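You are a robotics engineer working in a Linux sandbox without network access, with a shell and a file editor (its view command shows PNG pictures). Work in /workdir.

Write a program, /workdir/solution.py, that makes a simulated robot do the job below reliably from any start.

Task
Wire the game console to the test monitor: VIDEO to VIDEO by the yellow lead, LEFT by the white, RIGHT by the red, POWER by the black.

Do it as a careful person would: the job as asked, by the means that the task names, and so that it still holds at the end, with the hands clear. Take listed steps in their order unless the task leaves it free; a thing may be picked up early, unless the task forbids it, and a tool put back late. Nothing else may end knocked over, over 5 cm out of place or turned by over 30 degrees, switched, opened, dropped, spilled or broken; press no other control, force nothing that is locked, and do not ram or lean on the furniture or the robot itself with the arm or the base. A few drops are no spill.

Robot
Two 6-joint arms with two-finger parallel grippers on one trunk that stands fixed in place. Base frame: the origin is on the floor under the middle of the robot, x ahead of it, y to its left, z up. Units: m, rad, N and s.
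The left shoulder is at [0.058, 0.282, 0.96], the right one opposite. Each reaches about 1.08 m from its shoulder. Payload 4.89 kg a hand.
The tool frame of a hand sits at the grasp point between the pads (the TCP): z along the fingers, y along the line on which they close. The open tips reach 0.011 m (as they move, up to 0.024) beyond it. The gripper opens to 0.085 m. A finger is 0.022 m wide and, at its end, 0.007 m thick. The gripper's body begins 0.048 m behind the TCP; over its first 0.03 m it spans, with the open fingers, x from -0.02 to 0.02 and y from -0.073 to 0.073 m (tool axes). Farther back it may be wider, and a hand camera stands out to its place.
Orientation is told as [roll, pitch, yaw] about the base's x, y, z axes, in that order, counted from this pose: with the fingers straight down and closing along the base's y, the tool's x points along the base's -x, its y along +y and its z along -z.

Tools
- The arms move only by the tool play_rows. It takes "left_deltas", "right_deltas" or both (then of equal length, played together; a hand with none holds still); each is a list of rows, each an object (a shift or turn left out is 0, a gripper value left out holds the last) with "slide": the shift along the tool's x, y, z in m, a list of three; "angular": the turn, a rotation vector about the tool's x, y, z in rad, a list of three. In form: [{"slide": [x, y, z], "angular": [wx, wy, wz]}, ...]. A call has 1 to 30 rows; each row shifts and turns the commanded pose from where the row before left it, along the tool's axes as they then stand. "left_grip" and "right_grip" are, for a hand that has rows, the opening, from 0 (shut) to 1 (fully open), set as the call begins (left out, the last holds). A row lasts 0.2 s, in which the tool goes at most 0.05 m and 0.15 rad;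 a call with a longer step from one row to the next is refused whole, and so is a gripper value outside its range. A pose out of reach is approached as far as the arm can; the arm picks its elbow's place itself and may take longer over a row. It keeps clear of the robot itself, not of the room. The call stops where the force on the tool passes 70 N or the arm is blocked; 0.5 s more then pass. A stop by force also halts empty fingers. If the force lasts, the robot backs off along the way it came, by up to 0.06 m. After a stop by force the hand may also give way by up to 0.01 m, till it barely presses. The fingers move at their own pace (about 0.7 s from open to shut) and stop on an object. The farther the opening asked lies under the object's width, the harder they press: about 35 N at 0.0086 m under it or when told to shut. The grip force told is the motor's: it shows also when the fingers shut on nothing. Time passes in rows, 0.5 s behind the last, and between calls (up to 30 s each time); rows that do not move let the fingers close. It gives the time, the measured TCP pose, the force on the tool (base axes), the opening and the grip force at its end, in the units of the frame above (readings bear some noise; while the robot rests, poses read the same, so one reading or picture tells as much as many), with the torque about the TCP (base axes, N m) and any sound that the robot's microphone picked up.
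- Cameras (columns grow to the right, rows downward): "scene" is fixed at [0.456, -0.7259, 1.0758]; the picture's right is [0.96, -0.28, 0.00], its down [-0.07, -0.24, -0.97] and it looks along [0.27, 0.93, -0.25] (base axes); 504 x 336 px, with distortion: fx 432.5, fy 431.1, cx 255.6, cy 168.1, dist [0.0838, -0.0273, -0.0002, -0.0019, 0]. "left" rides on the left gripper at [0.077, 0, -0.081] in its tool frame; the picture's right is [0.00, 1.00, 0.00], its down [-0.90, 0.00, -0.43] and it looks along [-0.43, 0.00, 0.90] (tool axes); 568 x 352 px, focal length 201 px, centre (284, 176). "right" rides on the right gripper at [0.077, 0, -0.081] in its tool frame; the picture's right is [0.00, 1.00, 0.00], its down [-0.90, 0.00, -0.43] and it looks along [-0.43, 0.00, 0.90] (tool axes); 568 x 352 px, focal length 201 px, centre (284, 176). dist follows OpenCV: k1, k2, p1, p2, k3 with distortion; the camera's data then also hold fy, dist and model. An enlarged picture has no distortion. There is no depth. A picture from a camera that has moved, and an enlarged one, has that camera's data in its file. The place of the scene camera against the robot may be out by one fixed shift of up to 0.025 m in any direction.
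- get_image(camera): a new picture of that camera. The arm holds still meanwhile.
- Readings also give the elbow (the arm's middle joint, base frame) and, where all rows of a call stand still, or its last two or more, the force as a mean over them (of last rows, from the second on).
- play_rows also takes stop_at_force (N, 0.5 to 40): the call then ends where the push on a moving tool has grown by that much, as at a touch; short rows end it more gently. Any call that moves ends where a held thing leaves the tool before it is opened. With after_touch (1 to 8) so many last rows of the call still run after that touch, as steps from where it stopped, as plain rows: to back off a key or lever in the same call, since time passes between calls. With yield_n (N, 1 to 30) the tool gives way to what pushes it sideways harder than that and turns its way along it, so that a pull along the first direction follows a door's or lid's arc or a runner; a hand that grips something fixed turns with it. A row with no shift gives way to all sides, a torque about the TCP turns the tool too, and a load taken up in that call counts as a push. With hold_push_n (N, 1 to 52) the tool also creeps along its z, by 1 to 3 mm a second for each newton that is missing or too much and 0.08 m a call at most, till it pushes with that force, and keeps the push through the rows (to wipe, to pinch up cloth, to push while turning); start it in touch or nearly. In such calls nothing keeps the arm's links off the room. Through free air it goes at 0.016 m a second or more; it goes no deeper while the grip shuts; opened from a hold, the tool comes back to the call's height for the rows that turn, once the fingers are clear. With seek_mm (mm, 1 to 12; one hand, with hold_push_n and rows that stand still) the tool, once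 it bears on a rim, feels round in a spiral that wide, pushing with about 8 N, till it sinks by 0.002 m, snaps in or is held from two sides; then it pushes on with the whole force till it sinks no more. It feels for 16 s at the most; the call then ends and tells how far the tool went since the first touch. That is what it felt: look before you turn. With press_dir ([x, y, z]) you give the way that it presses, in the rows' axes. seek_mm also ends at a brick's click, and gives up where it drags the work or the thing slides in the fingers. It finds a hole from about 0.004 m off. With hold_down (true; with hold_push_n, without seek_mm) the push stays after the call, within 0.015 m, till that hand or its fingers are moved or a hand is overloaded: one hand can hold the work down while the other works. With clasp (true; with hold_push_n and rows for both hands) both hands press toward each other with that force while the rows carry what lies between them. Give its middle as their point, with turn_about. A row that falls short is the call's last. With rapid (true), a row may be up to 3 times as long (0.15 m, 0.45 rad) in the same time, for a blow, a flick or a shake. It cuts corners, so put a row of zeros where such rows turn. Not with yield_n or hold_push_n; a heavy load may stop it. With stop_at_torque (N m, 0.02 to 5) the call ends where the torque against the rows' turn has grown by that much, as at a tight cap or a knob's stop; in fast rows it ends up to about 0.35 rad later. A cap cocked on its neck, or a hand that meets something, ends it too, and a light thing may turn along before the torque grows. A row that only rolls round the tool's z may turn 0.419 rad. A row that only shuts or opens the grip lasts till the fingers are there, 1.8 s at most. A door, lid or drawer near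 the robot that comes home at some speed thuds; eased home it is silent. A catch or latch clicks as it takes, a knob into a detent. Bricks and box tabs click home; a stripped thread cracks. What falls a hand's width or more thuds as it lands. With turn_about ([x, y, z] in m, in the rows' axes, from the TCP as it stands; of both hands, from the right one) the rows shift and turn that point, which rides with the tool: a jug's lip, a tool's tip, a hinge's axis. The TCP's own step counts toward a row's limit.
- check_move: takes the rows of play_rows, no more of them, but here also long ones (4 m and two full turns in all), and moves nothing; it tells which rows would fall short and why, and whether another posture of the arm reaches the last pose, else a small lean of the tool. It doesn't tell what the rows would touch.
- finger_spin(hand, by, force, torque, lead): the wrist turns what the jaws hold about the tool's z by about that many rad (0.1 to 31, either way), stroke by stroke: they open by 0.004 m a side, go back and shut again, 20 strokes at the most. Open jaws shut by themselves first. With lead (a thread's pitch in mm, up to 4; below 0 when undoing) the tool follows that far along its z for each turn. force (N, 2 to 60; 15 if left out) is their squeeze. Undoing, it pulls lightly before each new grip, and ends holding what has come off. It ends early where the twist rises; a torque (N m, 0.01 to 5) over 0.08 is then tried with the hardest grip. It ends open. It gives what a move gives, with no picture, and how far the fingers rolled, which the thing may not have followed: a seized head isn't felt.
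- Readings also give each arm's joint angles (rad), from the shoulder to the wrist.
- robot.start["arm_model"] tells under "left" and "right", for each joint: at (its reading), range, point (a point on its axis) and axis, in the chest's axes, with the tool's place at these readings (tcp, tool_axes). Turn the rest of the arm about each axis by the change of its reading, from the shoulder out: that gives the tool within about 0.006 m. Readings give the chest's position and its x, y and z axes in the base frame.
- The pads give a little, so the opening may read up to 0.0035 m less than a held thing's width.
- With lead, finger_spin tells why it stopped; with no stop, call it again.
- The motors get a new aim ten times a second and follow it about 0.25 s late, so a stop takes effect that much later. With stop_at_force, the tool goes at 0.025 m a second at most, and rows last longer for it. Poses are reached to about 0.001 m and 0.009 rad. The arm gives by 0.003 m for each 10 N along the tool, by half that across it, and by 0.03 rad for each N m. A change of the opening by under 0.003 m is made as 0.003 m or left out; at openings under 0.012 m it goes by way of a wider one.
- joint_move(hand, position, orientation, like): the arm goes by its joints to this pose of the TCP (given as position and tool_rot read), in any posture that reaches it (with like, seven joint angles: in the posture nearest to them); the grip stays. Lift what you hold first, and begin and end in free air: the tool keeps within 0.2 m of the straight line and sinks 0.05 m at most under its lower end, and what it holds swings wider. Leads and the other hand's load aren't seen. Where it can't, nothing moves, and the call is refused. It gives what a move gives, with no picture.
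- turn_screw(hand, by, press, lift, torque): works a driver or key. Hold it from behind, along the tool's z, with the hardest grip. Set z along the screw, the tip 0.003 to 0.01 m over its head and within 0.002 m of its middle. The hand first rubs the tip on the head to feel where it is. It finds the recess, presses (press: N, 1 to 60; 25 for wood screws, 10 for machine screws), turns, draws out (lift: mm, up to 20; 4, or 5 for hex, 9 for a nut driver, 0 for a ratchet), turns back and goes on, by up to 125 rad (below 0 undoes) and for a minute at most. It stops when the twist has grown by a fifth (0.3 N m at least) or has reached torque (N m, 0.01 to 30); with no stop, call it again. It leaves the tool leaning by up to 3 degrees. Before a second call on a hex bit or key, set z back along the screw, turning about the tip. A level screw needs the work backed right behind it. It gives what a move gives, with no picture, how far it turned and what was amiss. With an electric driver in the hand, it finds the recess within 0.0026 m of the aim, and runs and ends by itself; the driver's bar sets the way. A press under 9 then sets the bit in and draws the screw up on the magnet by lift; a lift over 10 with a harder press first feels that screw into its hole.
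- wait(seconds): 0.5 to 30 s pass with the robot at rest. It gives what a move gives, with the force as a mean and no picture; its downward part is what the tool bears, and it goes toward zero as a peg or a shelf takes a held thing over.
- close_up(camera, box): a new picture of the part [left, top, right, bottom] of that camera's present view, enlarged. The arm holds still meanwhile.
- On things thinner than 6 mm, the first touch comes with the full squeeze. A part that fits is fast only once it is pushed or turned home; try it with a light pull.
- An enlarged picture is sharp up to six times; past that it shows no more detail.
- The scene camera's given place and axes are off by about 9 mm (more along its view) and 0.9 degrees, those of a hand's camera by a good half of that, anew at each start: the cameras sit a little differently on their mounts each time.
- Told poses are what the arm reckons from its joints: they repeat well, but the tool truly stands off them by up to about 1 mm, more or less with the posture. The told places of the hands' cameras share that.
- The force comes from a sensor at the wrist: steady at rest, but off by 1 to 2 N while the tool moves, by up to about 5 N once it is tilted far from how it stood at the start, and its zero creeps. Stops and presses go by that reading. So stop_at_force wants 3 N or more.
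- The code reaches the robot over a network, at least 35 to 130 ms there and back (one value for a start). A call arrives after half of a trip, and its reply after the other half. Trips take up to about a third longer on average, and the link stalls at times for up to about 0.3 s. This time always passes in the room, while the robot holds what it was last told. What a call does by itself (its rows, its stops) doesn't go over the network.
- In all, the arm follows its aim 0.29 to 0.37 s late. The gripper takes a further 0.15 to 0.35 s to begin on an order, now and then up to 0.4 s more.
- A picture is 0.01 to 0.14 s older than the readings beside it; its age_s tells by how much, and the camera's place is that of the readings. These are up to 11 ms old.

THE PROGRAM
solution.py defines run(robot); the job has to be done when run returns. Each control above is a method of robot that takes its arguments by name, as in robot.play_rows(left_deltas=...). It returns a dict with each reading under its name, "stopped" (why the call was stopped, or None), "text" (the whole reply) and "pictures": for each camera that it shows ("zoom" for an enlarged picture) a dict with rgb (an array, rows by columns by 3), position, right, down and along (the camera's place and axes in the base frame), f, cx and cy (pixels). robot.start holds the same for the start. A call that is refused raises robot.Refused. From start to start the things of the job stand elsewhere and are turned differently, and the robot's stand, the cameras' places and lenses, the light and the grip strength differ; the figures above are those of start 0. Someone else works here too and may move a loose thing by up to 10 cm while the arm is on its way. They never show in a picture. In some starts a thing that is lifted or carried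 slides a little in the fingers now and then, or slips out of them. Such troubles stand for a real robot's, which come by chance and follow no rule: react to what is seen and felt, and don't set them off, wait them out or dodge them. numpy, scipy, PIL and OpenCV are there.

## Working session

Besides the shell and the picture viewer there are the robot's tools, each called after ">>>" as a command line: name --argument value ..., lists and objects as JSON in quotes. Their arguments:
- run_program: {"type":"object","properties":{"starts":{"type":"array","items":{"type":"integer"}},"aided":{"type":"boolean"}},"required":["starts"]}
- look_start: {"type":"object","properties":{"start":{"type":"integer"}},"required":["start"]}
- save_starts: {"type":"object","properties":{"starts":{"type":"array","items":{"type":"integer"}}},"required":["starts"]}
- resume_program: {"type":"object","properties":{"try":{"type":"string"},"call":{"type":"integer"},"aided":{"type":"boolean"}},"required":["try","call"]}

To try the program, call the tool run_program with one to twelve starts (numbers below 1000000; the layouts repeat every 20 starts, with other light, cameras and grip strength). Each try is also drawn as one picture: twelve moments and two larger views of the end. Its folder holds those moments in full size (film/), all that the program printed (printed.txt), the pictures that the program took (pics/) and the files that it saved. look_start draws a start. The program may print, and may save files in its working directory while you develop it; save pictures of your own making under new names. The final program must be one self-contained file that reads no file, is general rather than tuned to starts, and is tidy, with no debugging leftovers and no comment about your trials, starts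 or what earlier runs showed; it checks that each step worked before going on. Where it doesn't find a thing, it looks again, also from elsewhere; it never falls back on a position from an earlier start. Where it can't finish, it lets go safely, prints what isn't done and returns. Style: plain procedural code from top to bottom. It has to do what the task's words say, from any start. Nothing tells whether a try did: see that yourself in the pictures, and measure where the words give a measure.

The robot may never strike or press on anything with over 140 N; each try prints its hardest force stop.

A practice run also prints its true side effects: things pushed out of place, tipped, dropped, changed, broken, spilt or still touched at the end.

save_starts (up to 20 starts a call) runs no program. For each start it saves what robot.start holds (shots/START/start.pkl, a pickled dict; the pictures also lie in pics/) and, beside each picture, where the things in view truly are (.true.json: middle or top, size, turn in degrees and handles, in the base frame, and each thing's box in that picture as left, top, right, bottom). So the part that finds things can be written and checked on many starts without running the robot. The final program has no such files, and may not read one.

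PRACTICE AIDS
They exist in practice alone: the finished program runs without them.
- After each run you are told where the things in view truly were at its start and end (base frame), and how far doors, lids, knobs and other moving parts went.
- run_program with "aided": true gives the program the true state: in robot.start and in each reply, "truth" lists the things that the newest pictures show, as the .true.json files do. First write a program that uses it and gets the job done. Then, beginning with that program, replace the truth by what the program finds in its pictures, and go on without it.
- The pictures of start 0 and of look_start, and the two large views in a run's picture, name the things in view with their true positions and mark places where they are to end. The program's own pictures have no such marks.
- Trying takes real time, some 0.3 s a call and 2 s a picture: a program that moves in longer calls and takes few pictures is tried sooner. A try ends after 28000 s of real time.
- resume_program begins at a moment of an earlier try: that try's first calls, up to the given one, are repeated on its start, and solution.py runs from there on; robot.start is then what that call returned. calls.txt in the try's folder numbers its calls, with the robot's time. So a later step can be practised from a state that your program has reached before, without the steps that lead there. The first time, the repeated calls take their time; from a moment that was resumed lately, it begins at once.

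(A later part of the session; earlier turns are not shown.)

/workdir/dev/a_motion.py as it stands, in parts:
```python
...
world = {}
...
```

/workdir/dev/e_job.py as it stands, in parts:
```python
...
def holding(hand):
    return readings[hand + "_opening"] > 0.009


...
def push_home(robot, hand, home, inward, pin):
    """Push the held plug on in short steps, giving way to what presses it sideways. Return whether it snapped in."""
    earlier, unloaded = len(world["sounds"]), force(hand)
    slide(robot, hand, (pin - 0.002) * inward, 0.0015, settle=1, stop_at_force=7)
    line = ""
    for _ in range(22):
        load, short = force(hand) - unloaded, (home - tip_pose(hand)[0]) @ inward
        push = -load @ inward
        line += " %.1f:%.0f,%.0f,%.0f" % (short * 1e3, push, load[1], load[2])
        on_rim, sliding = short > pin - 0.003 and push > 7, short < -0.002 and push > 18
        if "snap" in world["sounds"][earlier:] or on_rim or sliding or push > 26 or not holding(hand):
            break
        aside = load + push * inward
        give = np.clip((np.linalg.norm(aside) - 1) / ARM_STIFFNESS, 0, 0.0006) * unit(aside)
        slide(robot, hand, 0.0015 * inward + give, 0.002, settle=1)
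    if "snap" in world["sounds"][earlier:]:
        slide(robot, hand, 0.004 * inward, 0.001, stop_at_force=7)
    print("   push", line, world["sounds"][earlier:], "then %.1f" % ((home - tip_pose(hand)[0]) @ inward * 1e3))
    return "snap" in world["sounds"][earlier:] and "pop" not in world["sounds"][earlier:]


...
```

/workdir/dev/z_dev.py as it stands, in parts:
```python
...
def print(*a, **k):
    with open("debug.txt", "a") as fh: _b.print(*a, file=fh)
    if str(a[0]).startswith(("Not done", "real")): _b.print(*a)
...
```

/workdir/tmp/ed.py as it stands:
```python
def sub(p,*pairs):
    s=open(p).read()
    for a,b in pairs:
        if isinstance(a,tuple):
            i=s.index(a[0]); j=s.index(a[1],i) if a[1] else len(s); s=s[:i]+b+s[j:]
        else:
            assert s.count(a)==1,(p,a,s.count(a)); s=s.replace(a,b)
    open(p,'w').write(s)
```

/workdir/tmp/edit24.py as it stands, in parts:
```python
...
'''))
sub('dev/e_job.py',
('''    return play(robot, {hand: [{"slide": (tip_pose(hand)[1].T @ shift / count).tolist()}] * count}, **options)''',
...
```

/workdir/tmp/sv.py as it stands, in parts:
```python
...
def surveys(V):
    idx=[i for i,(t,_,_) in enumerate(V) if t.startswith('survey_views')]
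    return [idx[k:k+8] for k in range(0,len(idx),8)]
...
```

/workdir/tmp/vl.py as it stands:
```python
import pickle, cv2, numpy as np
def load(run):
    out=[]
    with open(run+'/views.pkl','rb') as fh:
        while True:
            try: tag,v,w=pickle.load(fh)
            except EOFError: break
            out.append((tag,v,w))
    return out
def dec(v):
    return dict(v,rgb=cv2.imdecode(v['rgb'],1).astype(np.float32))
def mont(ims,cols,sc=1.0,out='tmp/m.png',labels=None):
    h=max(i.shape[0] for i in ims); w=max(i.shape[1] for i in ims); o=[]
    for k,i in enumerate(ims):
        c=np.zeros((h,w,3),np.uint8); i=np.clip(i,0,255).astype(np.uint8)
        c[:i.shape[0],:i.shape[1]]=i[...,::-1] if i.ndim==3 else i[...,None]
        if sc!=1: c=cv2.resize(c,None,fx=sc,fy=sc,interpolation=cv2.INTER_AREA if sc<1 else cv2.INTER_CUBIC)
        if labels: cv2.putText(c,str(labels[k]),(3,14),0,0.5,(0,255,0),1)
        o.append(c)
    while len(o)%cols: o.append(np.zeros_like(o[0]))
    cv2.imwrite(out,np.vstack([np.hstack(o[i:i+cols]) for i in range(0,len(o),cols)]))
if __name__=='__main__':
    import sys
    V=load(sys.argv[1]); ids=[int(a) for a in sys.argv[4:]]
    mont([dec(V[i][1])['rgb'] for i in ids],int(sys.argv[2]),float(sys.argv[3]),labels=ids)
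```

>>> run_program --starts '[302,305,303,300,306,308]'

```text
start 302: the program ran to its end; ended at 703 s after 451 calls; force stops 0; side effects: none; picture: runs/018_start302/film.png
truly, at the start (base frame, m): white lead middle [0.536, 0.269, 0.743]; white plug middle [0.624, 0.353, 0.746], turned -62.0 degrees; white plug middle [0.65, 0.292, 0.746], turned -62.0 degrees; black lead middle [0.495, 0.148, 0.744]; black plug middle [0.59, 0.222, 0.746], turned -68.0 degrees; black plug middle [0.609, 0.158, 0.746], turned -67.0 degrees; red lead middle [0.501, 0.096, 0.744]; red plug middle [0.623, 0.072, 0.746], turned -116.0 degrees; red plug middle [0.587, 0.017, 0.746], turned -116.0 degrees; yellow lead middle [0.531, -0.124, 0.743]; yellow plug middle [0.654, -0.116, 0.746], turned -101.0 degrees; yellow plug middle [0.635, -0.18, 0.746], turned -101.0 degrees; test monitor middle [0.765, -0.035, 0.847], turned -90.0 degrees; contact rubber middle [0.639, -0.354, 0.756], turned -90.0 degrees; black arcade button middle [0.61, 0.596, 0.755], turned -90.0 degrees; blue arcade button middle [0.547, 0.594, 0.755], turned -90.0 degrees
truly, at the end (base frame, m): white lead middle [0.583, 0.094, 0.758]; white plug middle [0.689, 0.193, 0.774], turned -91.0 degrees; white plug middle [0.689, 0.009, 0.774], turned -90.0 degrees; black lead middle [0.588, 0.167, 0.755]; black plug middle [0.687, 0.281, 0.774], turned -89.0 degrees; black plug middle [0.686, 0.053, 0.774], turned -91.0 degrees; red lead middle [0.587, 0.036, 0.757]; red plug middle [0.689, 0.149, 0.774], turned -90.0 degrees; red plug middle [0.689, -0.079, 0.774], turned -90.0 degrees; yellow lead middle [0.597, 0.099, 0.761]; yellow plug middle [0.689, 0.237, 0.774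], turned -90.0 degrees; yellow plug middle [0.688, -0.035, 0.774], turned -91.0 degrees; contact rubber middle [0.639, -0.354, 0.756], turned -90.0 degrees; test monitor middle [0.765, -0.035, 0.847], turned -90.0 degrees; game console middle [0.766, 0.215, 0.772], turned -90.0 degrees; ribbed rest middle [0.67, -0.392, 0.747], turned -90.0 degrees
real 1334 cpu 97

start 305: the program ran to its end; ended at 636 s after 407 calls; force stops 0; side effects: none; picture: runs/018_start305/film.png
truly, at the start (base frame, m): white lead middle [0.559, 0.269, 0.743]; white plug middle [0.681, 0.279, 0.746], turned -101.0 degrees; white plug middle [0.663, 0.215, 0.746], turned -101.0 degrees; black lead middle [0.536, 0.126, 0.743]; black plug middle [0.656, 0.133, 0.746], turned -102.0 degrees; black plug middle [0.637, 0.069, 0.746], turned -102.0 degrees; red lead middle [0.538, -0.079, 0.744]; red plug middle [0.654, -0.031, 0.746], turned -80.0 degrees; red plug middle [0.651, -0.094, 0.746], turned -80.0 degrees; yellow lead middle [0.561, -0.164, 0.744]; yellow plug middle [0.675, -0.158, 0.746], turned -106.0 degrees; yellow plug middle [0.67, -0.221, 0.746], turned -102.0 degrees; test monitor middle [0.815, -0.135, 0.847], turned -90.0 degrees; black arcade button middle [0.66, 0.496, 0.755], turned -90.0 degrees; blue arcade button middle [0.597, 0.494, 0.755], turned -90.0 degrees; contact rubber middle [0.689, -0.454, 0.756], turned -90.0 degrees
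truly, at the end (base frame, m): white lead middle [0.633, 0.007, 0.757]; white plug middle [0.739, 0.107, 0.774], turned -90.0 degrees; white plug middle [0.739, -0.091, 0.774], turned -90.0 degrees; black lead middle [0.64, 0.074, 0.757]; black plug middle [0.737, 0.195, 0.774], turned -89.0 degrees; black plug middle [0.736, -0.047, 0.774], turned -91.0 degrees; red lead middle [0.64, -0.057, 0.756]; red plug middle [0.739, 0.063, 0.774], turned -90.0 degrees; red plug middle [0.739, -0.179, 0.774], turned -90.0 degrees; yellow lead middle [0.655, 0.005, 0.765]; yellow plug middle [0.739, 0.151, 0.774], turned -90.0 degrees; yellow plug middle [0.739, -0.135, 0.774], turned -90.0 degrees; test monitor middle [0.815, -0.135, 0.847], turned -90.0 degrees; contact rubber middle [0.689, -0.454, 0.756], turned -90.0 degrees; blue arcade button middle [0.597, 0.494, 0.755], turned -90.0 degrees; game console middle [0.816, 0.129, 0.772], turned -90.0 degrees
real 1236 cpu 90

start 303: the program ran to its end; ended at 675 s after 445 calls; force stops 0; side effects: none; picture: runs/018_start303/film.png
truly, at the start (base frame, m): white lead middle [0.631, 0.236, 0.743]; white plug middle [0.739, 0.294, 0.746], turned -77.0 degrees; white plug middle [0.748, 0.228, 0.746], turned -77.0 degrees; black lead middle [0.648, 0.13, 0.743]; black plug middle [0.768, 0.132, 0.746], turned -105.0 degrees; black plug middle [0.745, 0.069, 0.746], turned -105.0 degrees; red lead middle [0.658, -0.043, 0.743]; red plug middle [0.781, -0.033, 0.746], turned -100.0 degrees; red plug middle [0.763, -0.097, 0.746], turned -100.0 degrees; yellow lead middle [0.664, -0.23, 0.743]; yellow plug middle [0.778, -0.186, 0.746], turned -84.0 degrees; yellow plug middle [0.779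, -0.253, 0.746], turned -84.0 degrees; yellow arcade button middle [0.635, 0.544, 0.755], turned -90.0 degrees; blue arcade button middle [0.697, 0.544, 0.755], turned -90.0 degrees; black arcade button middle [0.76, 0.546, 0.755], turned -90.0 degrees; blue arcade button middle [0.635, 0.608, 0.755], turned -90.0 degrees
truly, at the end (base frame, m): white lead middle [0.731, 0.051, 0.757]; white plug middle [0.839, 0.143, 0.774], turned -90.0 degrees; white plug middle [0.839, -0.041, 0.774], turned -90.0 degrees; black lead middle [0.738, 0.113, 0.756]; black plug middle [0.837, 0.231, 0.774], turned -90.0 degrees; black plug middle [0.836, 0.003, 0.774], turned -90.0 degrees; red lead middle [0.737, -0.015, 0.757]; red plug middle [0.839, 0.099, 0.774], turned -90.0 degrees; red plug middle [0.839, -0.129, 0.774], turned -90.0 degrees; yellow lead middle [0.746, 0.05, 0.762]; yellow plug middle [0.839, 0.187, 0.774], turned -90.0 degrees; yellow plug middle [0.839, -0.085, 0.774], turned -90.0 degrees; test monitor middle [0.915, -0.085, 0.847], turned -90.0 degrees; blue arcade button middle [0.697, 0.544, 0.755], turned -90.0 degrees; black arcade button middle [0.76, 0.546, 0.755], turned -90.0 degrees; yellow arcade button middle [0.635, 0.544, 0.755], turned -90.0 degrees
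real 1298 cpu 85

start 300: the program ran to its end; ended at 688 s after 457 calls; force stops 0; side effects: none; picture: runs/018_start300/film.png
truly, at the start (base frame, m): white lead middle [0.666, 0.282, 0.743]; white plug middle [0.779, 0.233, 0.746], turned -129.0 degrees; white plug middle [0.733, 0.185, 0.746], turned -129.0 degrees; black lead middle [0.657, 0.134, 0.743]; black plug middle [0.772, 0.098, 0.746], turned -123.0 degrees; black plug middle [0.731, 0.046, 0.746], turned -123.0 degrees; red lead middle [0.646, 0.033, 0.743]; red plug middle [0.758, -0.016, 0.746], turned -129.0 degrees; red plug middle [0.712, -0.064, 0.746], turned -129.0 degrees; yellow lead middle [0.68, -0.232, 0.743]; yellow plug middle [0.795, -0.19, 0.746], turned -85.0 degrees; yellow plug middle [0.794, -0.256, 0.746], turned -85.0 degrees; yellow arcade button middle [0.635, 0.494, 0.755], turned -90.0 degrees; blue arcade button middle [0.697, 0.494, 0.755], turned -90.0 degrees
truly, at the end (base frame, m): white lead middle [0.725, -0.001, 0.757]; white plug middle [0.839, 0.086, 0.774], turned -90.0 degrees; white plug middle [0.828, -0.094, 0.774], turned -91.0 degrees; black lead middle [0.732, 0.061, 0.756]; black plug middle [0.837, 0.174, 0.774], turned -90.0 degrees; black plug middle [0.825, -0.05, 0.774], turned -90.0 degrees; red lead middle [0.733, -0.062, 0.757]; red plug middle [0.839, 0.042, 0.774], turned -90.0 degrees; red plug middle [0.828, -0.182, 0.774], turned -90.0 degrees; yellow lead middle [0.74, -0.003, 0.763]; yellow plug middle [0.839, 0.13, 0.774], turned -90.0 degrees; yellow plug middle [0.828, -0.138, 0.774], turned -90.0 degrees; test monitor middle [0.905, -0.138, 0.847], turned -90.0 degrees; blue arcade button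 middle [0.697, 0.494, 0.755], turned -90.0 degrees; black arcade button middle [0.76, 0.496, 0.755], turned -90.0 degrees; yellow arcade button middle [0.635, 0.494, 0.755], turned -90.0 degrees
real 1255 cpu 91

start 306: the program ran to its end; ended at 664 s after 422 calls; force stops 0; side effects: none; picture: runs/018_start306/film.png
truly, at the start (base frame, m): white lead middle [0.517, 0.327, 0.743]; white plug middle [0.637, 0.302, 0.746], turned -117.0 degrees; white plug middle [0.602, 0.246, 0.746], turned -117.0 degrees; black lead middle [0.489, 0.101, 0.743]; black plug middle [0.599, 0.15, 0.746], turned -81.0 degrees; black plug middle [0.603, 0.084, 0.746], turned -81.0 degrees; red lead middle [0.525, -0.027, 0.743]; red plug middle [0.625, 0.041, 0.746], turned -73.0 degrees; red plug middle [0.644, -0.024, 0.746], turned -71.0 degrees; yellow lead middle [0.525, -0.053, 0.745]; yellow plug middle [0.65, -0.081, 0.746], turned -114.0 degrees; yellow plug middle [0.603, -0.133, 0.746], turned -116.0 degrees; game console middle [0.757, 0.21, 0.772], turned -92.0 degrees; test monitor middle [0.765, -0.035, 0.847], turned -90.0 degrees; black arcade button middle [0.61, 0.596, 0.755], turned -90.0 degrees; blue arcade button middle [0.547, 0.594, 0.755], turned -90.0 degrees
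truly, at the end (base frame, m): white lead middle [0.61, 0.147, 0.796]; white plug middle [0.688, 0.187, 0.774], turned -91.0 degrees; white plug middle [0.688, 0.01, 0.774], turned -91.0 degrees; black lead middle [0.586, 0.163, 0.756]; black plug middle [0.687, 0.274, 0.774], turned -90.0 degrees; black plug middle [0.686, 0.053, 0.774], turned -91.0 degrees; red lead middle [0.586, 0.032, 0.757]; red plug middle [0.688, 0.143, 0.774], turned -90.0 degrees; red plug middle [0.689, -0.079, 0.774], turned -90.0 degrees; yellow lead middle [0.595, 0.096, 0.768]; yellow plug middle [0.689, 0.231, 0.774], turned -90.0 degrees; yellow plug middle [0.689, -0.035, 0.774], turned -90.0 degrees; test monitor middle [0.765, -0.035, 0.847], turned -90.0 degrees; contact rubber middle [0.639, -0.354, 0.756], turned -90.0 degrees; game console middle [0.765, 0.208, 0.772], turned -90.0 degrees; blue arcade button middle [0.547, 0.594, 0.755], turned -90.0 degrees
real 1340 cpu 95

start 308: the program ran to its end; ended at 1022 s after 668 calls; force stops 0; side effects: none; picture: runs/018_start308/film.png
truly, at the start (base frame, m): white lead middle [0.531, 0.207, 0.743]; white plug middle [0.653, 0.204, 0.746], turned -107.0 degrees; white plug middle [0.629, 0.142, 0.746], turned -107.0 degrees; black lead middle [0.574, 0.09, 0.744]; black plug middle [0.693, 0.069, 0.746], turned -119.0 degrees; black plug middle [0.656, 0.013, 0.746], turned -119.0 degrees; red lead middle [0.448, 0.041, 0.74]; red plug middle [0.569, 0.055, 0.746], turned -99.0 degrees; red plug middle [0.553, -0.01, 0.746], turned -99.0 degrees; yellow lead middle [0.518, -0.113, 0.743]; yellow plug middle [0.637, -0.085, 0.746], turned -92.0 degrees; yellow plug middle [0.629, -0.151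, 0.746], turned -92.0 degrees; test monitor middle [0.815, -0.135, 0.847], turned -90.0 degrees; yellow arcade button middle [0.535, 0.494, 0.755], turned -90.0 degrees; blue arcade button middle [0.597, 0.494, 0.755], turned -90.0 degrees; contact rubber middle [0.689, -0.454, 0.756], turned -90.0 degrees
truly, at the end (base frame, m): white lead middle [0.631, 0.002, 0.757]; white plug middle [0.739, 0.093, 0.774], turned -91.0 degrees; white plug middle [0.739, -0.09, 0.774], turned -90.0 degrees; black lead middle [0.638, 0.066, 0.757]; black plug middle [0.737, 0.181, 0.774], turned -89.0 degrees; black plug middle [0.737, -0.046, 0.774], turned -90.0 degrees; red lead middle [0.638, -0.064, 0.756]; red plug middle [0.739, 0.049, 0.774], turned -90.0 degrees; red plug middle [0.739, -0.178, 0.774], turned -91.0 degrees; yellow lead middle [0.647, 0.0, 0.763]; yellow plug middle [0.739, 0.137, 0.774], turned -90.0 degrees; yellow plug middle [0.739, -0.135, 0.774], turned -90.0 degrees; contact rubber middle [0.689, -0.454, 0.756], turned -90.0 degrees; test monitor middle [0.815, -0.135, 0.847], turned -90.0 degrees; game console middle [0.816, 0.115, 0.772], turned -90.0 degrees; ribbed rest middle [0.72, -0.492, 0.747], turned -90.0 degrees
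real 1931 cpu 139
```

```bash
cd /workdir && cp -r dev keep/dev018; for r in runs/018_*; do echo == $r; grep -hE "push|pull test|pressed again|snag|caught" $r/debug.txt | cut -c1-210; done
```

```text
== runs/018_start300
   push  8.0:3,1,0 7.6:6,0,0 6.5:8,1,2 5.9:11,0,2 5.5:13,1,2 2.0:8,-2,0  heard: snap then 1.2
   push  8.9:5,0,0 7.8:8,0,2  then 7.8
   push  10.1:5,-0,0 9.6:6,0,1 8.5:8,-0,0  then 8.5
   push  10.7:2,-0,0 10.3:6,0,1 9.1:7,1,0  then 9.1
   push  12.1:0,-0,2 12.3:4,-1,3 11.0:5,0,1 10.1:8,-1,2  then 10.1
   push  9.3:7,-2,0 8.4:7,-2,1  then 8.4
   push  10.8:1,0,0 10.3:5,0,1 8.8:7,2,1  then 8.8
   push  8.0:4,-0,0 7.3:7,0,1 6.1:7,0,1 5.7:9,-1,1 5.0:13,1,1 4.3:14,2,1 1.0:7,-2,-2  heard: snap then 0.2
   push  7.4:3,-0,0 6.8:5,-0,0 6.1:8,1,1 5.1:8,-1,1 4.2:12,0,1 3.4:14,1,2 0.3:8,1,0  heard: snap then -0.8
   push  9.9:-2,0,-0 10.0:-0,0,0 9.0:4,-0,1 8.5:6,-0,1 7.5:8,0,1 6.9:11,-1,1 6.4:13,-2,2 3.5:8,-1,1  heard: snap then 2.1
   push  9.1:-2,-1,-1 9.0:3,0,0 7.5:3,0,-0 7.0:6,0,0 6.2:9,2,1 5.8:10,0,1 5.1:13,1,2 4.5:15,3,2 0.6:9,-1,1  heard: snap then 0.5
   push  8.8:5,-1,1 8.6:7,-1,1 7.6:10,-0,2 7.4:14,-2,3 6.6:15,-1,2 6.2:17,-1,2 1.2:9,-0,-0  heard: snap then 1.2
   push  7.4:3,-1,-1 6.7:5,-1,-1 6.0:8,-0,0 5.1:10,-2,-0 4.3:13,-1,0 4.0:14,-1,1 0.5:8,-0,-1  heard: snap then 0.1
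   push  8.4:4,-1,-1 7.9:6,0,-0 7.0:9,-0,1 6.6:12,0,1 6.2:14,1,2 2.0:8,0,1  heard: snap then 1.7
   pull test -0.0006287710480236162 [ 0.  -0.1  0.1] 
   pull test -0.0007076018769246046 [ 2.9 -0.1  0.2] 
   pull test -0.0007076018769246046 [ 2.9 -0.1  0.3] 
   pull test -0.0007248239331903524 [6.8 1.2 0.2] 
   pressed again -0.0006781155473313644 [-9.2  0.1  0.8] 
== runs/018_start302
   push  7.6:4,0,1 7.3:5,1,0 6.7:6,1,-0 6.0:11,0,1 5.7:12,1,1 4.8:16,-1,1 0.8:9,0,-1  heard: snap then 0.9
   push  7.9:3,-1,-0 6.8:5,-1,0 6.3:7,-2,0 5.1:8,-1,1 4.4:11,-0,1 3.5:14,2,1 0.2:8,0,1  heard: snap then -0.6
   push  7.8:3,1,-1 7.2:4,0,-0 6.6:6,0,0 4.9:8,0,0 4.8:10,0,1 4.3:12,1,2 3.3:15,1,2 -0.4:8,0,-0  heard: snap then -0.6
   push  8.9:7,2,0 6.1:4,0,0 5.6:6,1,1 5.0:10,1,2 4.6:11,1,2 4.0:13,0,0 3.4:16,2,0 -0.6:10,0,-1  heard: snap then -0.5
   push  8.7:-2,-0,-1 8.7:0,0,0 7.4:4,-0,0 6.8:5,-0,1 6.2:8,0,1 5.9:9,-2,2 5.1:12,-1,2 4.7:15,0,2 1.1:8,1,-1  heard: snap then 0.7
   push  9.3:6,-1,1 6.8:3,-1,1 6.0:6,1,1 5.3:9,-1,-0 4.7:12,-0,2 4.3:14,-1,1 1.0:8,-1,-0  heard: snap then 0.2
   push  8.2:3,0,0 7.0:4,1,1 6.2:7,1,1 6.0:10,0,2 5.2:13,1,2 4.8:14,-0,2 1.6:8,0,-1  heard: snap then 0.5
   snag [0.6305 0.05   0.8194] [ 0.8 -1.6  0.2]
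   push  7.8:2,-2,-1 7.0:4,-1,-0 6.6:7,-2,0 6.0:10,-0,1 5.5:12,1,1 4.8:15,1,2 1.0:8,-1,-1  heard: snap then 0.8
   pull test 0.0005414424391528412 [-0.1  0.2 -0.3] 
   pull test 0.0005838447892532109 [ 3.3 -0.8 -0.2] 
   pull test 0.0005826185300329608 [ 4.7  0.7 -0.1] 
   pressed again 0.0003907837367602567 [-10.3  -2.5   2. ] 
== runs/018_start303
   push  7.1:3,-1,-0 6.6:5,-2,0 6.1:7,-1,1 5.3:10,-2,1 5.1:12,-1,2 4.5:14,-1,2 0.3:9,-1,-0  heard: snap then 0.2
   push  7.7:4,-1,1 7.0:7,1,1 5.6:8,1,1 5.3:11,1,1 4.4:13,1,0 3.9:15,2,2 0.4:9,-0,-1  heard: snap then 0.0
   push  9.0:6,1,2 6.1:3,2,0 5.8:4,-0,1 5.2:7,1,1 4.7:10,1,1 4.2:12,2,0 3.8:14,0,0 -0.6:9,0,-0  heard: snap then -0.5
   push  8.2:5,2,0 7.9:8,1,2  then 7.9
   push  11.8:0,1,-0 11.4:3,2,0 10.0:4,1,0 9.5:5,1,0 7.9:8,1,1  then 7.9
   push  9.9:-1,0,-1 9.9:3,2,1 9.8:7,1,1 9.1:9,1,2  then 9.1
   push  12.7:1,0,1 12.2:5,1,2 11.7:5,1,2 10.7:8,1,3  then 10.7
   push  9.8:5,-3,2 8.1:7,-0,2 7.6:10,-1,1  then 7.6
   push  13.0:1,0,-0 12.5:4,1,0 11.6:6,3,0 10.8:7,3,0 9.3:8,2,1  then 9.3
   push  10.6:-0,1,0 10.1:2,2,1 9.0:4,2,0 7.8:6,1,0 7.1:6,1,0 5.9:10,2,0 5.5:12,1,1 5.0:14,2,2 1.1:8,1,1  heard: snap then 1.0
   push  8.3:3,0,1 7.6:6,1,2 7.2:9,1,2 6.8:10,1,1 6.0:13,1,2 1.9:8,-0,-0  heard: snap then 1.5
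   push  9.1:6,0,-1 6.8:3,1,-2 6.0:7,-1,1 5.2:10,-2,1 4.6:12,-1,0 4.3:13,-1,2 0.4:8,1,-1  heard: snap then -0.3
   push  7.9:4,-0,-2 7.3:6,0,-0 6.4:9,1,0 5.8:12,0,1 5.3:14,-1,2 2.0:8,1,-1  heard: snap then 1.1
   push  10.6:-2,-0,-1 10.5:3,1,2 9.2:3,1,1 8.9:5,0,2 8.5:8,2,1 7.9:10,1,1 7.0:11,1,1 3.6:7,1,0  heard: snap then 2.7
   pull test 0.0010026698253568808 [ 3.  -1.1  0.4] 
   pull test 0.0010447164366130697 [5.2 0.8 0.2] 
   pressed again 0.001033744548017607 [-10.7  -2.3   2.2] 
== runs/018_start305
   push  7.8:4,0,-0 7.2:6,1,0 6.4:7,-0,0 5.2:9,1,1 4.7:11,1,2 4.2:14,1,2 0.4:8,-0,-1  heard: snap then -0.2
   push  7.6:2,0,1 6.8:5,0,0 6.2:7,2,1 5.8:10,-1,2 5.3:12,-0,1 2.0:8,1,1  heard: snap then 0.7
   push  9.1:5,-0,2 6.3:4,-1,1 5.9:6,-1,1 5.5:8,-0,2 5.0:10,-1,0 4.4:13,1,3 0.9:8,-1,-1  heard: snap then -0.1
   push  8.2:3,-0,1 7.3:5,-1,1 6.0:7,0,1 5.4:9,1,1 4.5:12,1,2 4.2:14,1,0 0.7:8,-0,0  heard: snap then 0.0
   push  8.9:6,1,2 6.5:4,0,1 5.7:6,2,1 5.4:9,1,0 4.9:10,-0,-0 3.9:14,1,1 0.3:8,0,-1  heard: snap then -0.1
   push  8.5:4,-2,1 8.1:7,-0,1 7.3:9,-2,1 6.7:12,-1,2 6.2:14,-0,3 2.4:8,1,0  heard: snap then 2.0
   push  7.7:-1,0,-0 6.4:3,-0,1 5.7:6,0,2 5.1:9,-0,2 4.8:11,-0,3 4.1:13,-2,2 3.8:16,-0,2 -0.1:8,1,-1  heard: snap then -0.3
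   push  7.0:3,1,-0 6.3:5,0,0 5.8:7,1,0 5.3:9,0,1 4.8:12,-0,1 4.1:14,1,2 0.1:9,1,1  heard: snap then -0.3
   pull test 0.00016096146872374308 [ 0.9 -1.8  0.2] 
   pull test 0.00016697248974168033 [ 5.4 -1.1  0. ] 
   pressed again 0.00025557185666143505 [-11.3  -0.3   0. ] 
== runs/018_start306
   push  7.7:3,-0,-2 7.0:6,-0,-0 6.2:8,0,1 5.9:11,2,1 5.5:13,-0,2 1.4:8,0,-2  heard: snap then 0.8
   push  8.3:4,-1,-2 6.6:5,-1,1 5.6:7,0,1 5.1:9,0,1 4.5:12,2,2 3.9:15,0,2 0.1:8,-1,-0  heard: snap then -0.3
   push  8.6:5,-0,0 7.7:6,-0,1 6.7:7,0,1 6.0:10,1,1 5.6:13,2,1 4.9:15,0,2 0.9:8,0,0  heard: snap then 0.9
   push  7.1:3,0,0 6.6:5,1,0 5.7:8,-1,3 4.9:11,-0,2 4.6:12,-0,2 4.1:15,0,2 0.2:8,-0,0  heard: snap then 0.0
   push  8.7:-3,-1,-2 8.8:-0,-0,-0 8.7:2,1,0 7.4:6,0,1 7.1:8,0,2 6.4:10,1,2 5.6:13,0,2 5.3:15,0,2 1.5:10,1,-1  heard: snap then 1.4
   push  7.9:3,-1,0 7.0:4,-1,0 6.5:6,-1,0 6.0:9,0,2 5.4:12,-1,1 4.9:14,-0,0 0.7:8,-1,-1  heard: snap then 0.4
   push  12.9:-0,-1,-0 11.8:2,-3,0 10.9:3,-2,1 10.1:5,-2,-1 7.8:3,0,1 6.7:4,0,1 5.9:8,-2,1 5.4:10,1,1 4.6:13,-1,2 4.4:14,-1,1 1.0:8,1,-2  heard: snap then 0.2
   push  9.2:-2,-0,0 9.3:3,1,1 8.0:3,0,0 7.3:5,0,0 6.7:8,0,1 6.0:11,2,1 5.7:13,-0,2 4.9:16,0,2 1.2:8,-0,1  heard: snap then 1.2
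   caught [0.6544 0.2259 0.8192] [-0.9 -9.9 -4. ]
   pull test 0.00015652275746057696 [0.2 0.1 0. ] 
   pull test 9.826183889289219e-05 [ 3.  -0.4 -0.1] 
   pull test 9.826183889289219e-05 [ 3.2 -0.6  0.1] 
   pull test 9.728278495436191e-05 [ 6.7 -1.4  0. ] 
   pressed again 0.00016475212665541505 [-10.3   1.6   0.9] 
== runs/018_start308
   push  9.1:6,-2,1 7.9:7,-1,-0  then 7.9
   push  10.2:1,-0,0 10.4:4,-1,1 9.1:7,-1,1 8.6:9,-1,2  then 8.6
   push  11.3:2,-1,1 11.0:6,-1,1 10.0:7,-1,1 9.3:9,-2,1  then 9.3
   push  12.7:1,-1,2 12.6:4,-2,3 11.2:5,-1,1 10.7:8,-2,2  then 10.7
   push  11.0:1,-2,0 10.6:4,-2,0 9.4:5,-2,1 9.2:6,-1,-0 8.4:7,-2,-0  then 8.4
   push  12.5:-1,1,0 12.0:2,3,0 11.0:3,1,0 10.1:5,1,1 8.7:7,0,2 8.3:9,-0,2  then 8.3
   push  9.3:5,-1,0 6.6:3,-1,-0 5.8:5,-0,1 5.3:7,-2,1 4.8:10,-0,-0 4.0:13,1,-0 0.6:7,0,-0  heard: snap then -0.5
   push  8.8:5,0,1 7.9:8,-2,1  then 7.9
   push  10.4:4,-2,2 9.7:7,-3,1  then 9.7
   push  9.4:6,-1,-0 8.0:7,-1,-1 7.6:9,-1,-0  then 7.6
   push  11.6:1,-0,2 11.7:4,-2,3 11.0:5,-0,1 10.5:8,0,1  then 10.5
   push  11.0:1,-2,0 11.0:3,-2,1 9.6:6,-2,1 9.2:8,-3,1  then 9.2
   push  11.8:1,2,-0 11.3:3,3,-0 9.7:5,0,1 9.4:7,2,1  then 9.4
   push  8.9:6,-3,2 8.8:8,-3,2  then 8.8
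   push  10.9:1,-2,1 10.9:3,-2,1 9.4:5,-1,1 9.1:9,-2,2  then 9.1
   push  9.6:5,-2,1 8.5:6,-1,0 8.1:9,-1,0  then 8.1
   push  13.2:1,0,0 13.1:5,-1,1 13.2:9,0,2  then 13.2
   push  8.8:4,-4,1 7.1:6,-3,2 6.9:6,-1,2 5.8:7,-2,0 5.3:9,-2,1 4.8:12,-2,1 4.2:14,-1,2 0.5:9,-1,1  heard: snap then -0.1
   push  8.6:3,0,0 7.9:5,1,1 6.3:7,1,1 6.0:11,0,1 5.6:12,1,1 4.8:15,0,2 1.1:8,0,1  heard: snap then 0.7
   push  8.6:4,-0,1 7.8:5,0,2 6.9:9,-0,2 6.6:11,-1,2 6.3:13,0,0 2.7:8,1,2  heard: snap then 1.7
   push  7.9:3,-1,1 7.3:6,-1,1 6.9:8,-1,1 5.9:11,-1,1 5.3:13,1,1 4.8:15,1,2 1.0:10,-2,1  heard: snap then 1.0
   push  9.4:6,-0,2 8.8:9,-1,2 8.2:12,0,0 7.5:14,-2,2 4.2:8,-1,0  heard: snap then 3.3
   push  9.3:-2,0,-0 9.5:0,0,-0 8.2:3,0,0 7.9:5,0,0 6.7:9,-1,1 6.3:10,-1,2 5.9:13,-0,2 5.5:15,-1,3 1.7:8,1,0  heard: snap then 1.4
   push  8.2:2,-0,-0 7.1:5,1,0 6.1:7,2,1 5.7:10,1,1 5.0:14,1,2 4.7:15,0,2 1.1:8,-1,-0  heard: snap then 0.9
   pull test -0.0002797411661882429 [ 0.3 -0.1  0. ] 
   pull test -0.00033863141226418453 [2.2 3.2 0.2] 
   pull test -0.0002535559401779499 [5.1 2.2 0. ] 
   pressed again -0.00032892962636684847 [-10.2   1.1   2.8] 
```

View /workdir/runs/018_start306/film.png

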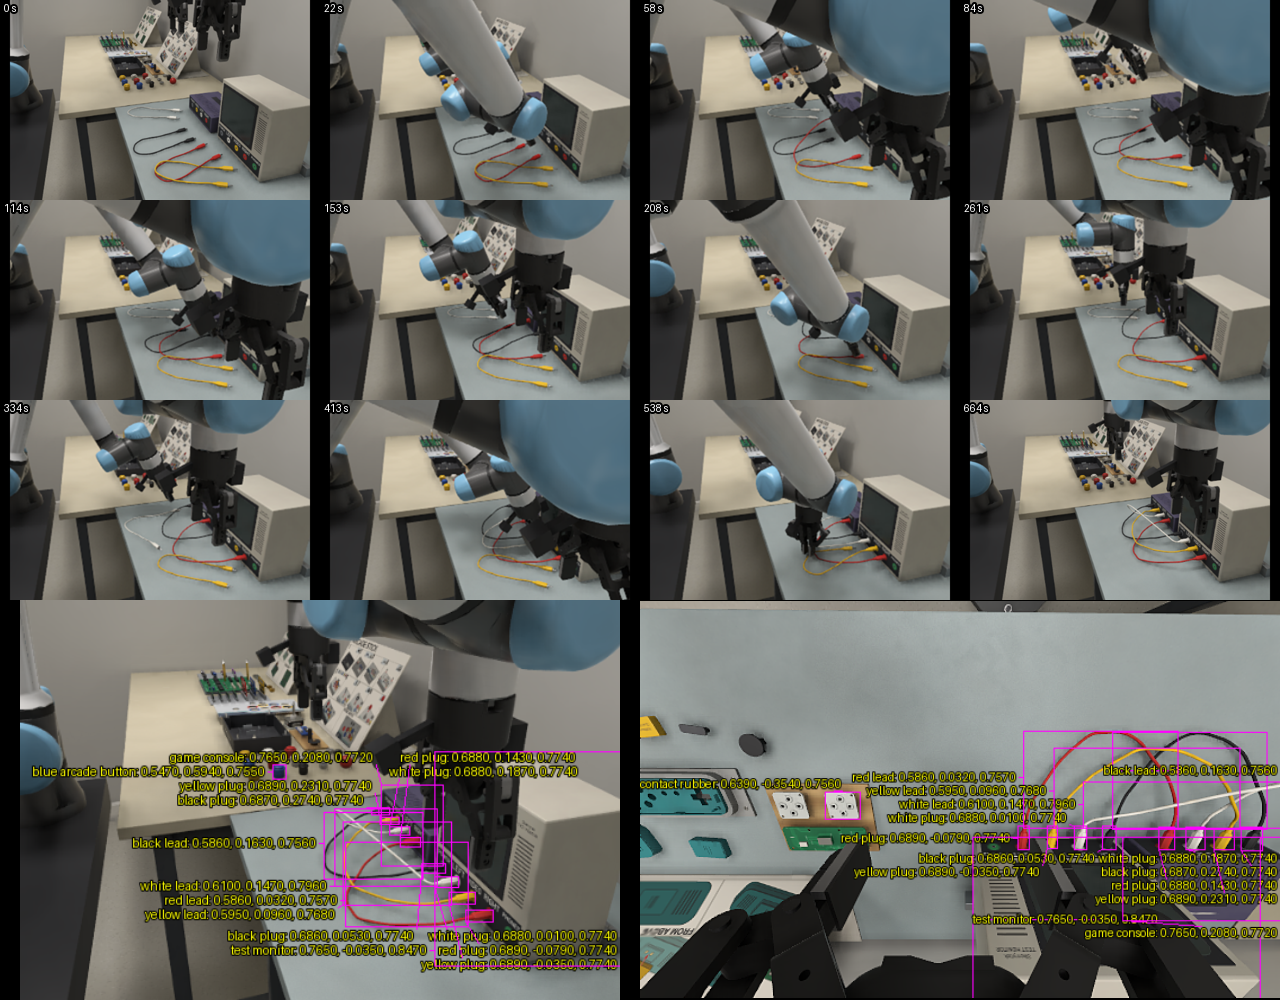

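```bash
cd /workdir && python3 - <<'E'
import sys; sys.path.insert(0,'tmp')
from ed import sub
sub('dev/e_job.py',
('''        on_rim, sliding = short > pin - 0.003 and push > 7, short < -0.002 and push > 18
        if "snap" in world["sounds"][earlier:] or on_rim or sliding or push > 26 or not holding(hand):
''','''        on_rim, sliding = push > np.interp(short, [0.006, 0.012], [26, 7]), short < -0.002 and push > 18
        if "snap" in world["sounds"][earlier:] or on_rim or sliding or not holding(hand):
'''))
E
grep -vE "fit|held|push" runs/018_start306/debug.txt | tail -30; grep -n "let_go" runs/018_start306/calls.log | tail -14 | cut -c1-260; ls runs/018_start306/film; cat tmp/sv.py | head -40
```

```text
   rings True [0.0003 0.0001 0.    ]
      doubt -0.05  heard: snap
survey 6 yC? yM lost: [] -> ('yellow', 'console')
   pull left [0.5078 0.0278 0.74  ] [0.4657 0.1294 0.74  ] -0.14 -0.14
   cord seen 1.0
      doubt -0.06 
survey 6 yC yM lost: [] -> ('yellow', 'monitor')
   direct right [ 0.528  -0.0459  0.7452 -0.943   0.0189] [ 0.4853  0.0701  0.7455 -0.9     0.    ]
   close look [ 0.5279 -0.046   0.7451 -0.941   0.016 ] 0.99
   rings True [-0.001  0.001  0.   ]
      doubt -0.05  heard: snap
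survey 7 yC? lost: [] -> ('yellow', 'console')
   pull right [0.5062 0.0246 0.74  ] [ 0.4717 -0.0585  0.74  ] 0.7 0.7
   cord seen 1.0
      doubt -0.07 
survey 7 yC lost: [] -> ('yellow', 'console')
   direct left [ 0.5664  0.0194  0.7463  0.7504 -0.0142] [0.4851 0.1402 0.7455 0.9    0.    ]
   close look [ 0.5668  0.019   0.7458  0.748  -0.0286] 0.99
   rings False [0. 0. 0.]
   caught [0.6544 0.2259 0.8192] [-0.9 -9.9 -4. ]
      doubt 1.0  heard: snap
survey 8  lost: [] -> None
   pull test 0.00015652275746057696 [0.2 0.1 0. ] 
   pull test 9.826183889289219e-05 [ 3.  -0.4 -0.1] 
   pull test 9.826183889289219e-05 [ 3.2 -0.6  0.1] 
   pull test 9.728278495436191e-05 [ 6.7 -1.4  0. ] 
   pressed again 0.00016475212665541505 [-10.3   1.6   0.9] 
      doubt -0.18 
survey 8  lost: [] -> None
real 1340 cpu 95
330:330 t=520.0 v=134 play_rows let_go<see_to {'stop_at_force': 5, 'right_deltas': 2} | right [0.6631, -0.0359, 0.8184] [0.007, -0.459, 0.005] F[0.7, 0.5, -0.1] o0.0218 
331:331 t=526.8 v=134 play_rows let_go<see_to {'stop_at_force': 5, 'right_deltas': 6, 'right_grip': 0.588} | right [0.5899, -0.035, 0.9505] [0.01, -0.452, -0.003] F[0.8, 0.3, -0.2] o0.05 
349:349 t=548.6 v=143 play_rows set_opening<let_go<pull_free<see_to {'right_deltas': 3, 'right_grip': 0.165} | right [0.4708, -0.0577, 0.7422] [0.002, 0.002, 0.693] F[0.1, 0.3, 0.3] o0.0144 
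350:350 t=551.4 v=143 play_rows let_go<pull_free<see_to {'stop_at_force': 5, 'right_deltas': 2} | right [0.4704, -0.0586, 0.7923] [0.002, 0.0, 0.693] F[0.2, 0.2, -0.4] o0.0144 
351:351 t=558.5 v=143 play_rows let_go<pull_free<see_to {'stop_at_force': 5, 'right_deltas': 6, 'right_grip': 0.588} | right [0.4712, -0.0568, 0.9497] [0.002, 0.0, 0.693] F[0.1, -0.2, -0.1] o0.0503 
385:385 t=607.2 v=156 play_rows set_opening<let_go<see_to {'left_deltas': 3, 'left_grip': 0.259} | left [0.68, 0.2305, 0.7738] [0.007, -0.476, -0.01] F[-1.0, -0.2, 0.1] o0.0215 
386:386 t=610.0 v=156 play_rows let_go<see_to {'stop_at_force': 5, 'left_deltas': 2} | left [0.6566, 0.2293, 0.8165] [0.005, -0.473, -0.01] F[-0.3, -3.3, -2.8] o0.0211 
387:387 t=611.3 v=156 play_rows let_go<see_to {'stop_at_force': 5, 'left_deltas': 5, 'left_grip': 0.588} | left [0.6544, 0.2259, 0.8192] [-0.002, -0.469, -0.018] F[-0.9, -9.9, -4.0] o0.0485 stopped in row 1 (left hand): the force on the tool changed by as much
388:388 t=616.0 v=156 play_rows let_go<see_to {'stop_at_force': 5, 'left_deltas': 6} | left [0.5928, 0.1562, 0.7812] [0.009, -0.01, 0.012] F[0.0, 0.4, 0.0] o0.05 
389:389 t=617.6 v=156 play_rows let_go<see_to {'stop_at_force': 5, 'left_deltas': 1} | left [0.593, 0.156, 0.8002] [0.009, -0.01, 0.012] F[-0.4, 0.0, -0.4] o0.05 
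390:390 t=624.4 v=156 play_rows let_go<see_to {'stop_at_force': 5, 'left_deltas': 5, 'left_grip': 0.588} | left [0.5901, 0.1566, 0.95] [0.009, -0.01, 0.012] F[-0.2, -0.4, -0.5] o0.05 
410:410 t=649.4 v=164 play_rows set_opening<let_go<is_fast {'left_deltas': 3, 'left_grip': 0.259} | left [0.6789, 0.2305, 0.7735] [-0.002, -0.45, -0.002] F[-1.0, 1.1, 0.7] o0.0215 
411:411 t=652.1 v=164 play_rows let_go<is_fast {'stop_at_force': 5, 'left_deltas': 2} | left [0.6571, 0.2306, 0.8175] [-0.002, -0.45, -0.002] F[-0.5, 1.5, 0.0] o0.0215 
412:412 t=658.8 v=164 play_rows let_go<is_fast {'stop_at_force': 5, 'left_deltas': 5, 'left_grip': 0.588} | left [0.5903, 0.2307, 0.9502] [-0.002, -0.45, -0.002] F[-0.5, 1.3, 0.2] o0.0496 
00_0s.png
01_22s.png
02_58s.png
03_84s.png
04_114s.png
05_153s.png
06_208s.png
07_261s.png
08_334s.png
09_413s.png
10_538s.png
11_664s.png
# python3 tmp/sv.py RUN [survey numbers]: top views (first survey picture pair) with the traces of the current code
import sys,time,json; sys.path.insert(0,'tmp')
from vl import *
exec(''.join(open(f'dev/{n}.py').read() for n in ('a_motion','b_devices','c_leads','d_plan','e_job')))
np.set_printoptions(precision=4,suppress=True,linewidth=200)
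def surveys(V):
    idx=[i for i,(t,_,_) in enumerate(V) if t.startswith('survey_views')]
    return [idx[k:k+8] for k in range(0,len(idx),8)]
def resurvey(V,ids):
    global survey_views
    world.clear(); world.update(V[ids[0]][2])
    world.setdefault('pressed',[])
    world.setdefault('steps',{(c,d):[] for c in COLOURS for d in SOCKETS})
    survey_views=lambda r,v:[dec(V[i][1]) for i in ids]
    return survey(None,0)
def topview(views,z=0.006,res=0.0012):
    m=bench_middle(); x=m[0]+0.01-np.arange(0,0.36,res); y=m[1]+0.42-np.arange(0,0.82,res)
    P=np.stack(np.broadcast_arrays(x[:,None],y[None],m[2]+z),-1)
    im=np.zeros(P.shape); best=np.full(P.shape[:2],9.)
    for v in views:
        d=np.linalg.norm(P[...,:2]-v['position'][:2],axis=-1)+9*(sample(v,v['seen'],P)<0.99)+0.3*(v['position'][0]>m[0]-0.26)
        k=d<best; im[k]=sample(v,v['rgb'],P)[k]; best=np.minimum(best,d)
    return np.ascontiguousarray(im.clip(0,255).astype(np.uint8)),lambda p:np.stack([(y[0]-p[...,1])/res,(x[0]-p[...,0])/res],-1).round().astype(np.int32)
PAL={'yellow':(255,140,0),'red':(255,0,255),'black':(0,90,255),'white':(0,200,0)}
def draw(leads,views):
    im,px=topview(views)
    for c,l in leads.items():
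        for p in px(l['cord'][::2]): im[np.clip(p[1],0,im.shape[0]-1),np.clip(p[0],0,im.shape[1]-1)]=PAL[c]; cv2.circle(im,tuple(map(int,p)),1,PAL[c],-1)
        for d in SOCKETS:
            if (c,d) not in world['home']:
                a=px(l[d][:3]); b=px(l[d][:3]+0.035*plug_axis(l[d])); cv2.arrowedLine(im,tuple(map(int,a)),tuple(map(int,b)),PAL[c],1)
    return im
if __name__=='__main__':
    V=load(sys.argv[1]); S=surveys(V); ks=[int(a) for a in sys.argv[2:]] or range(len(S)); ims=[]
    for k in ks:
        leads,views=resurvey(V,S[k]); ims.append(draw(leads,views))
    mont(ims,2,labels=[f'{k}:{S[k][0]}' for k in ks])
```

```bash
cd /workdir && sed -i "s/world.setdefault('pressed',\[\])/world.setdefault('tested',[])/" tmp/sv.py && python3 - <<'E'
import sys; sys.path.insert(0,'tmp')
from sv import *
V=load('runs/018_start306'); S=surveys(V)
print(len(S),S[-1])
ims=[dec(V[i][1])['rgb'].astype(np.uint8) for i in (S[-1][0],S[-1][1],S[-1][3],S[-1][5],S[-3][1],S[-3][3])]
mont(ims,2)
E
```

```text
14 [164, 165, 166, 167, 168, 169, 170, 171]
```

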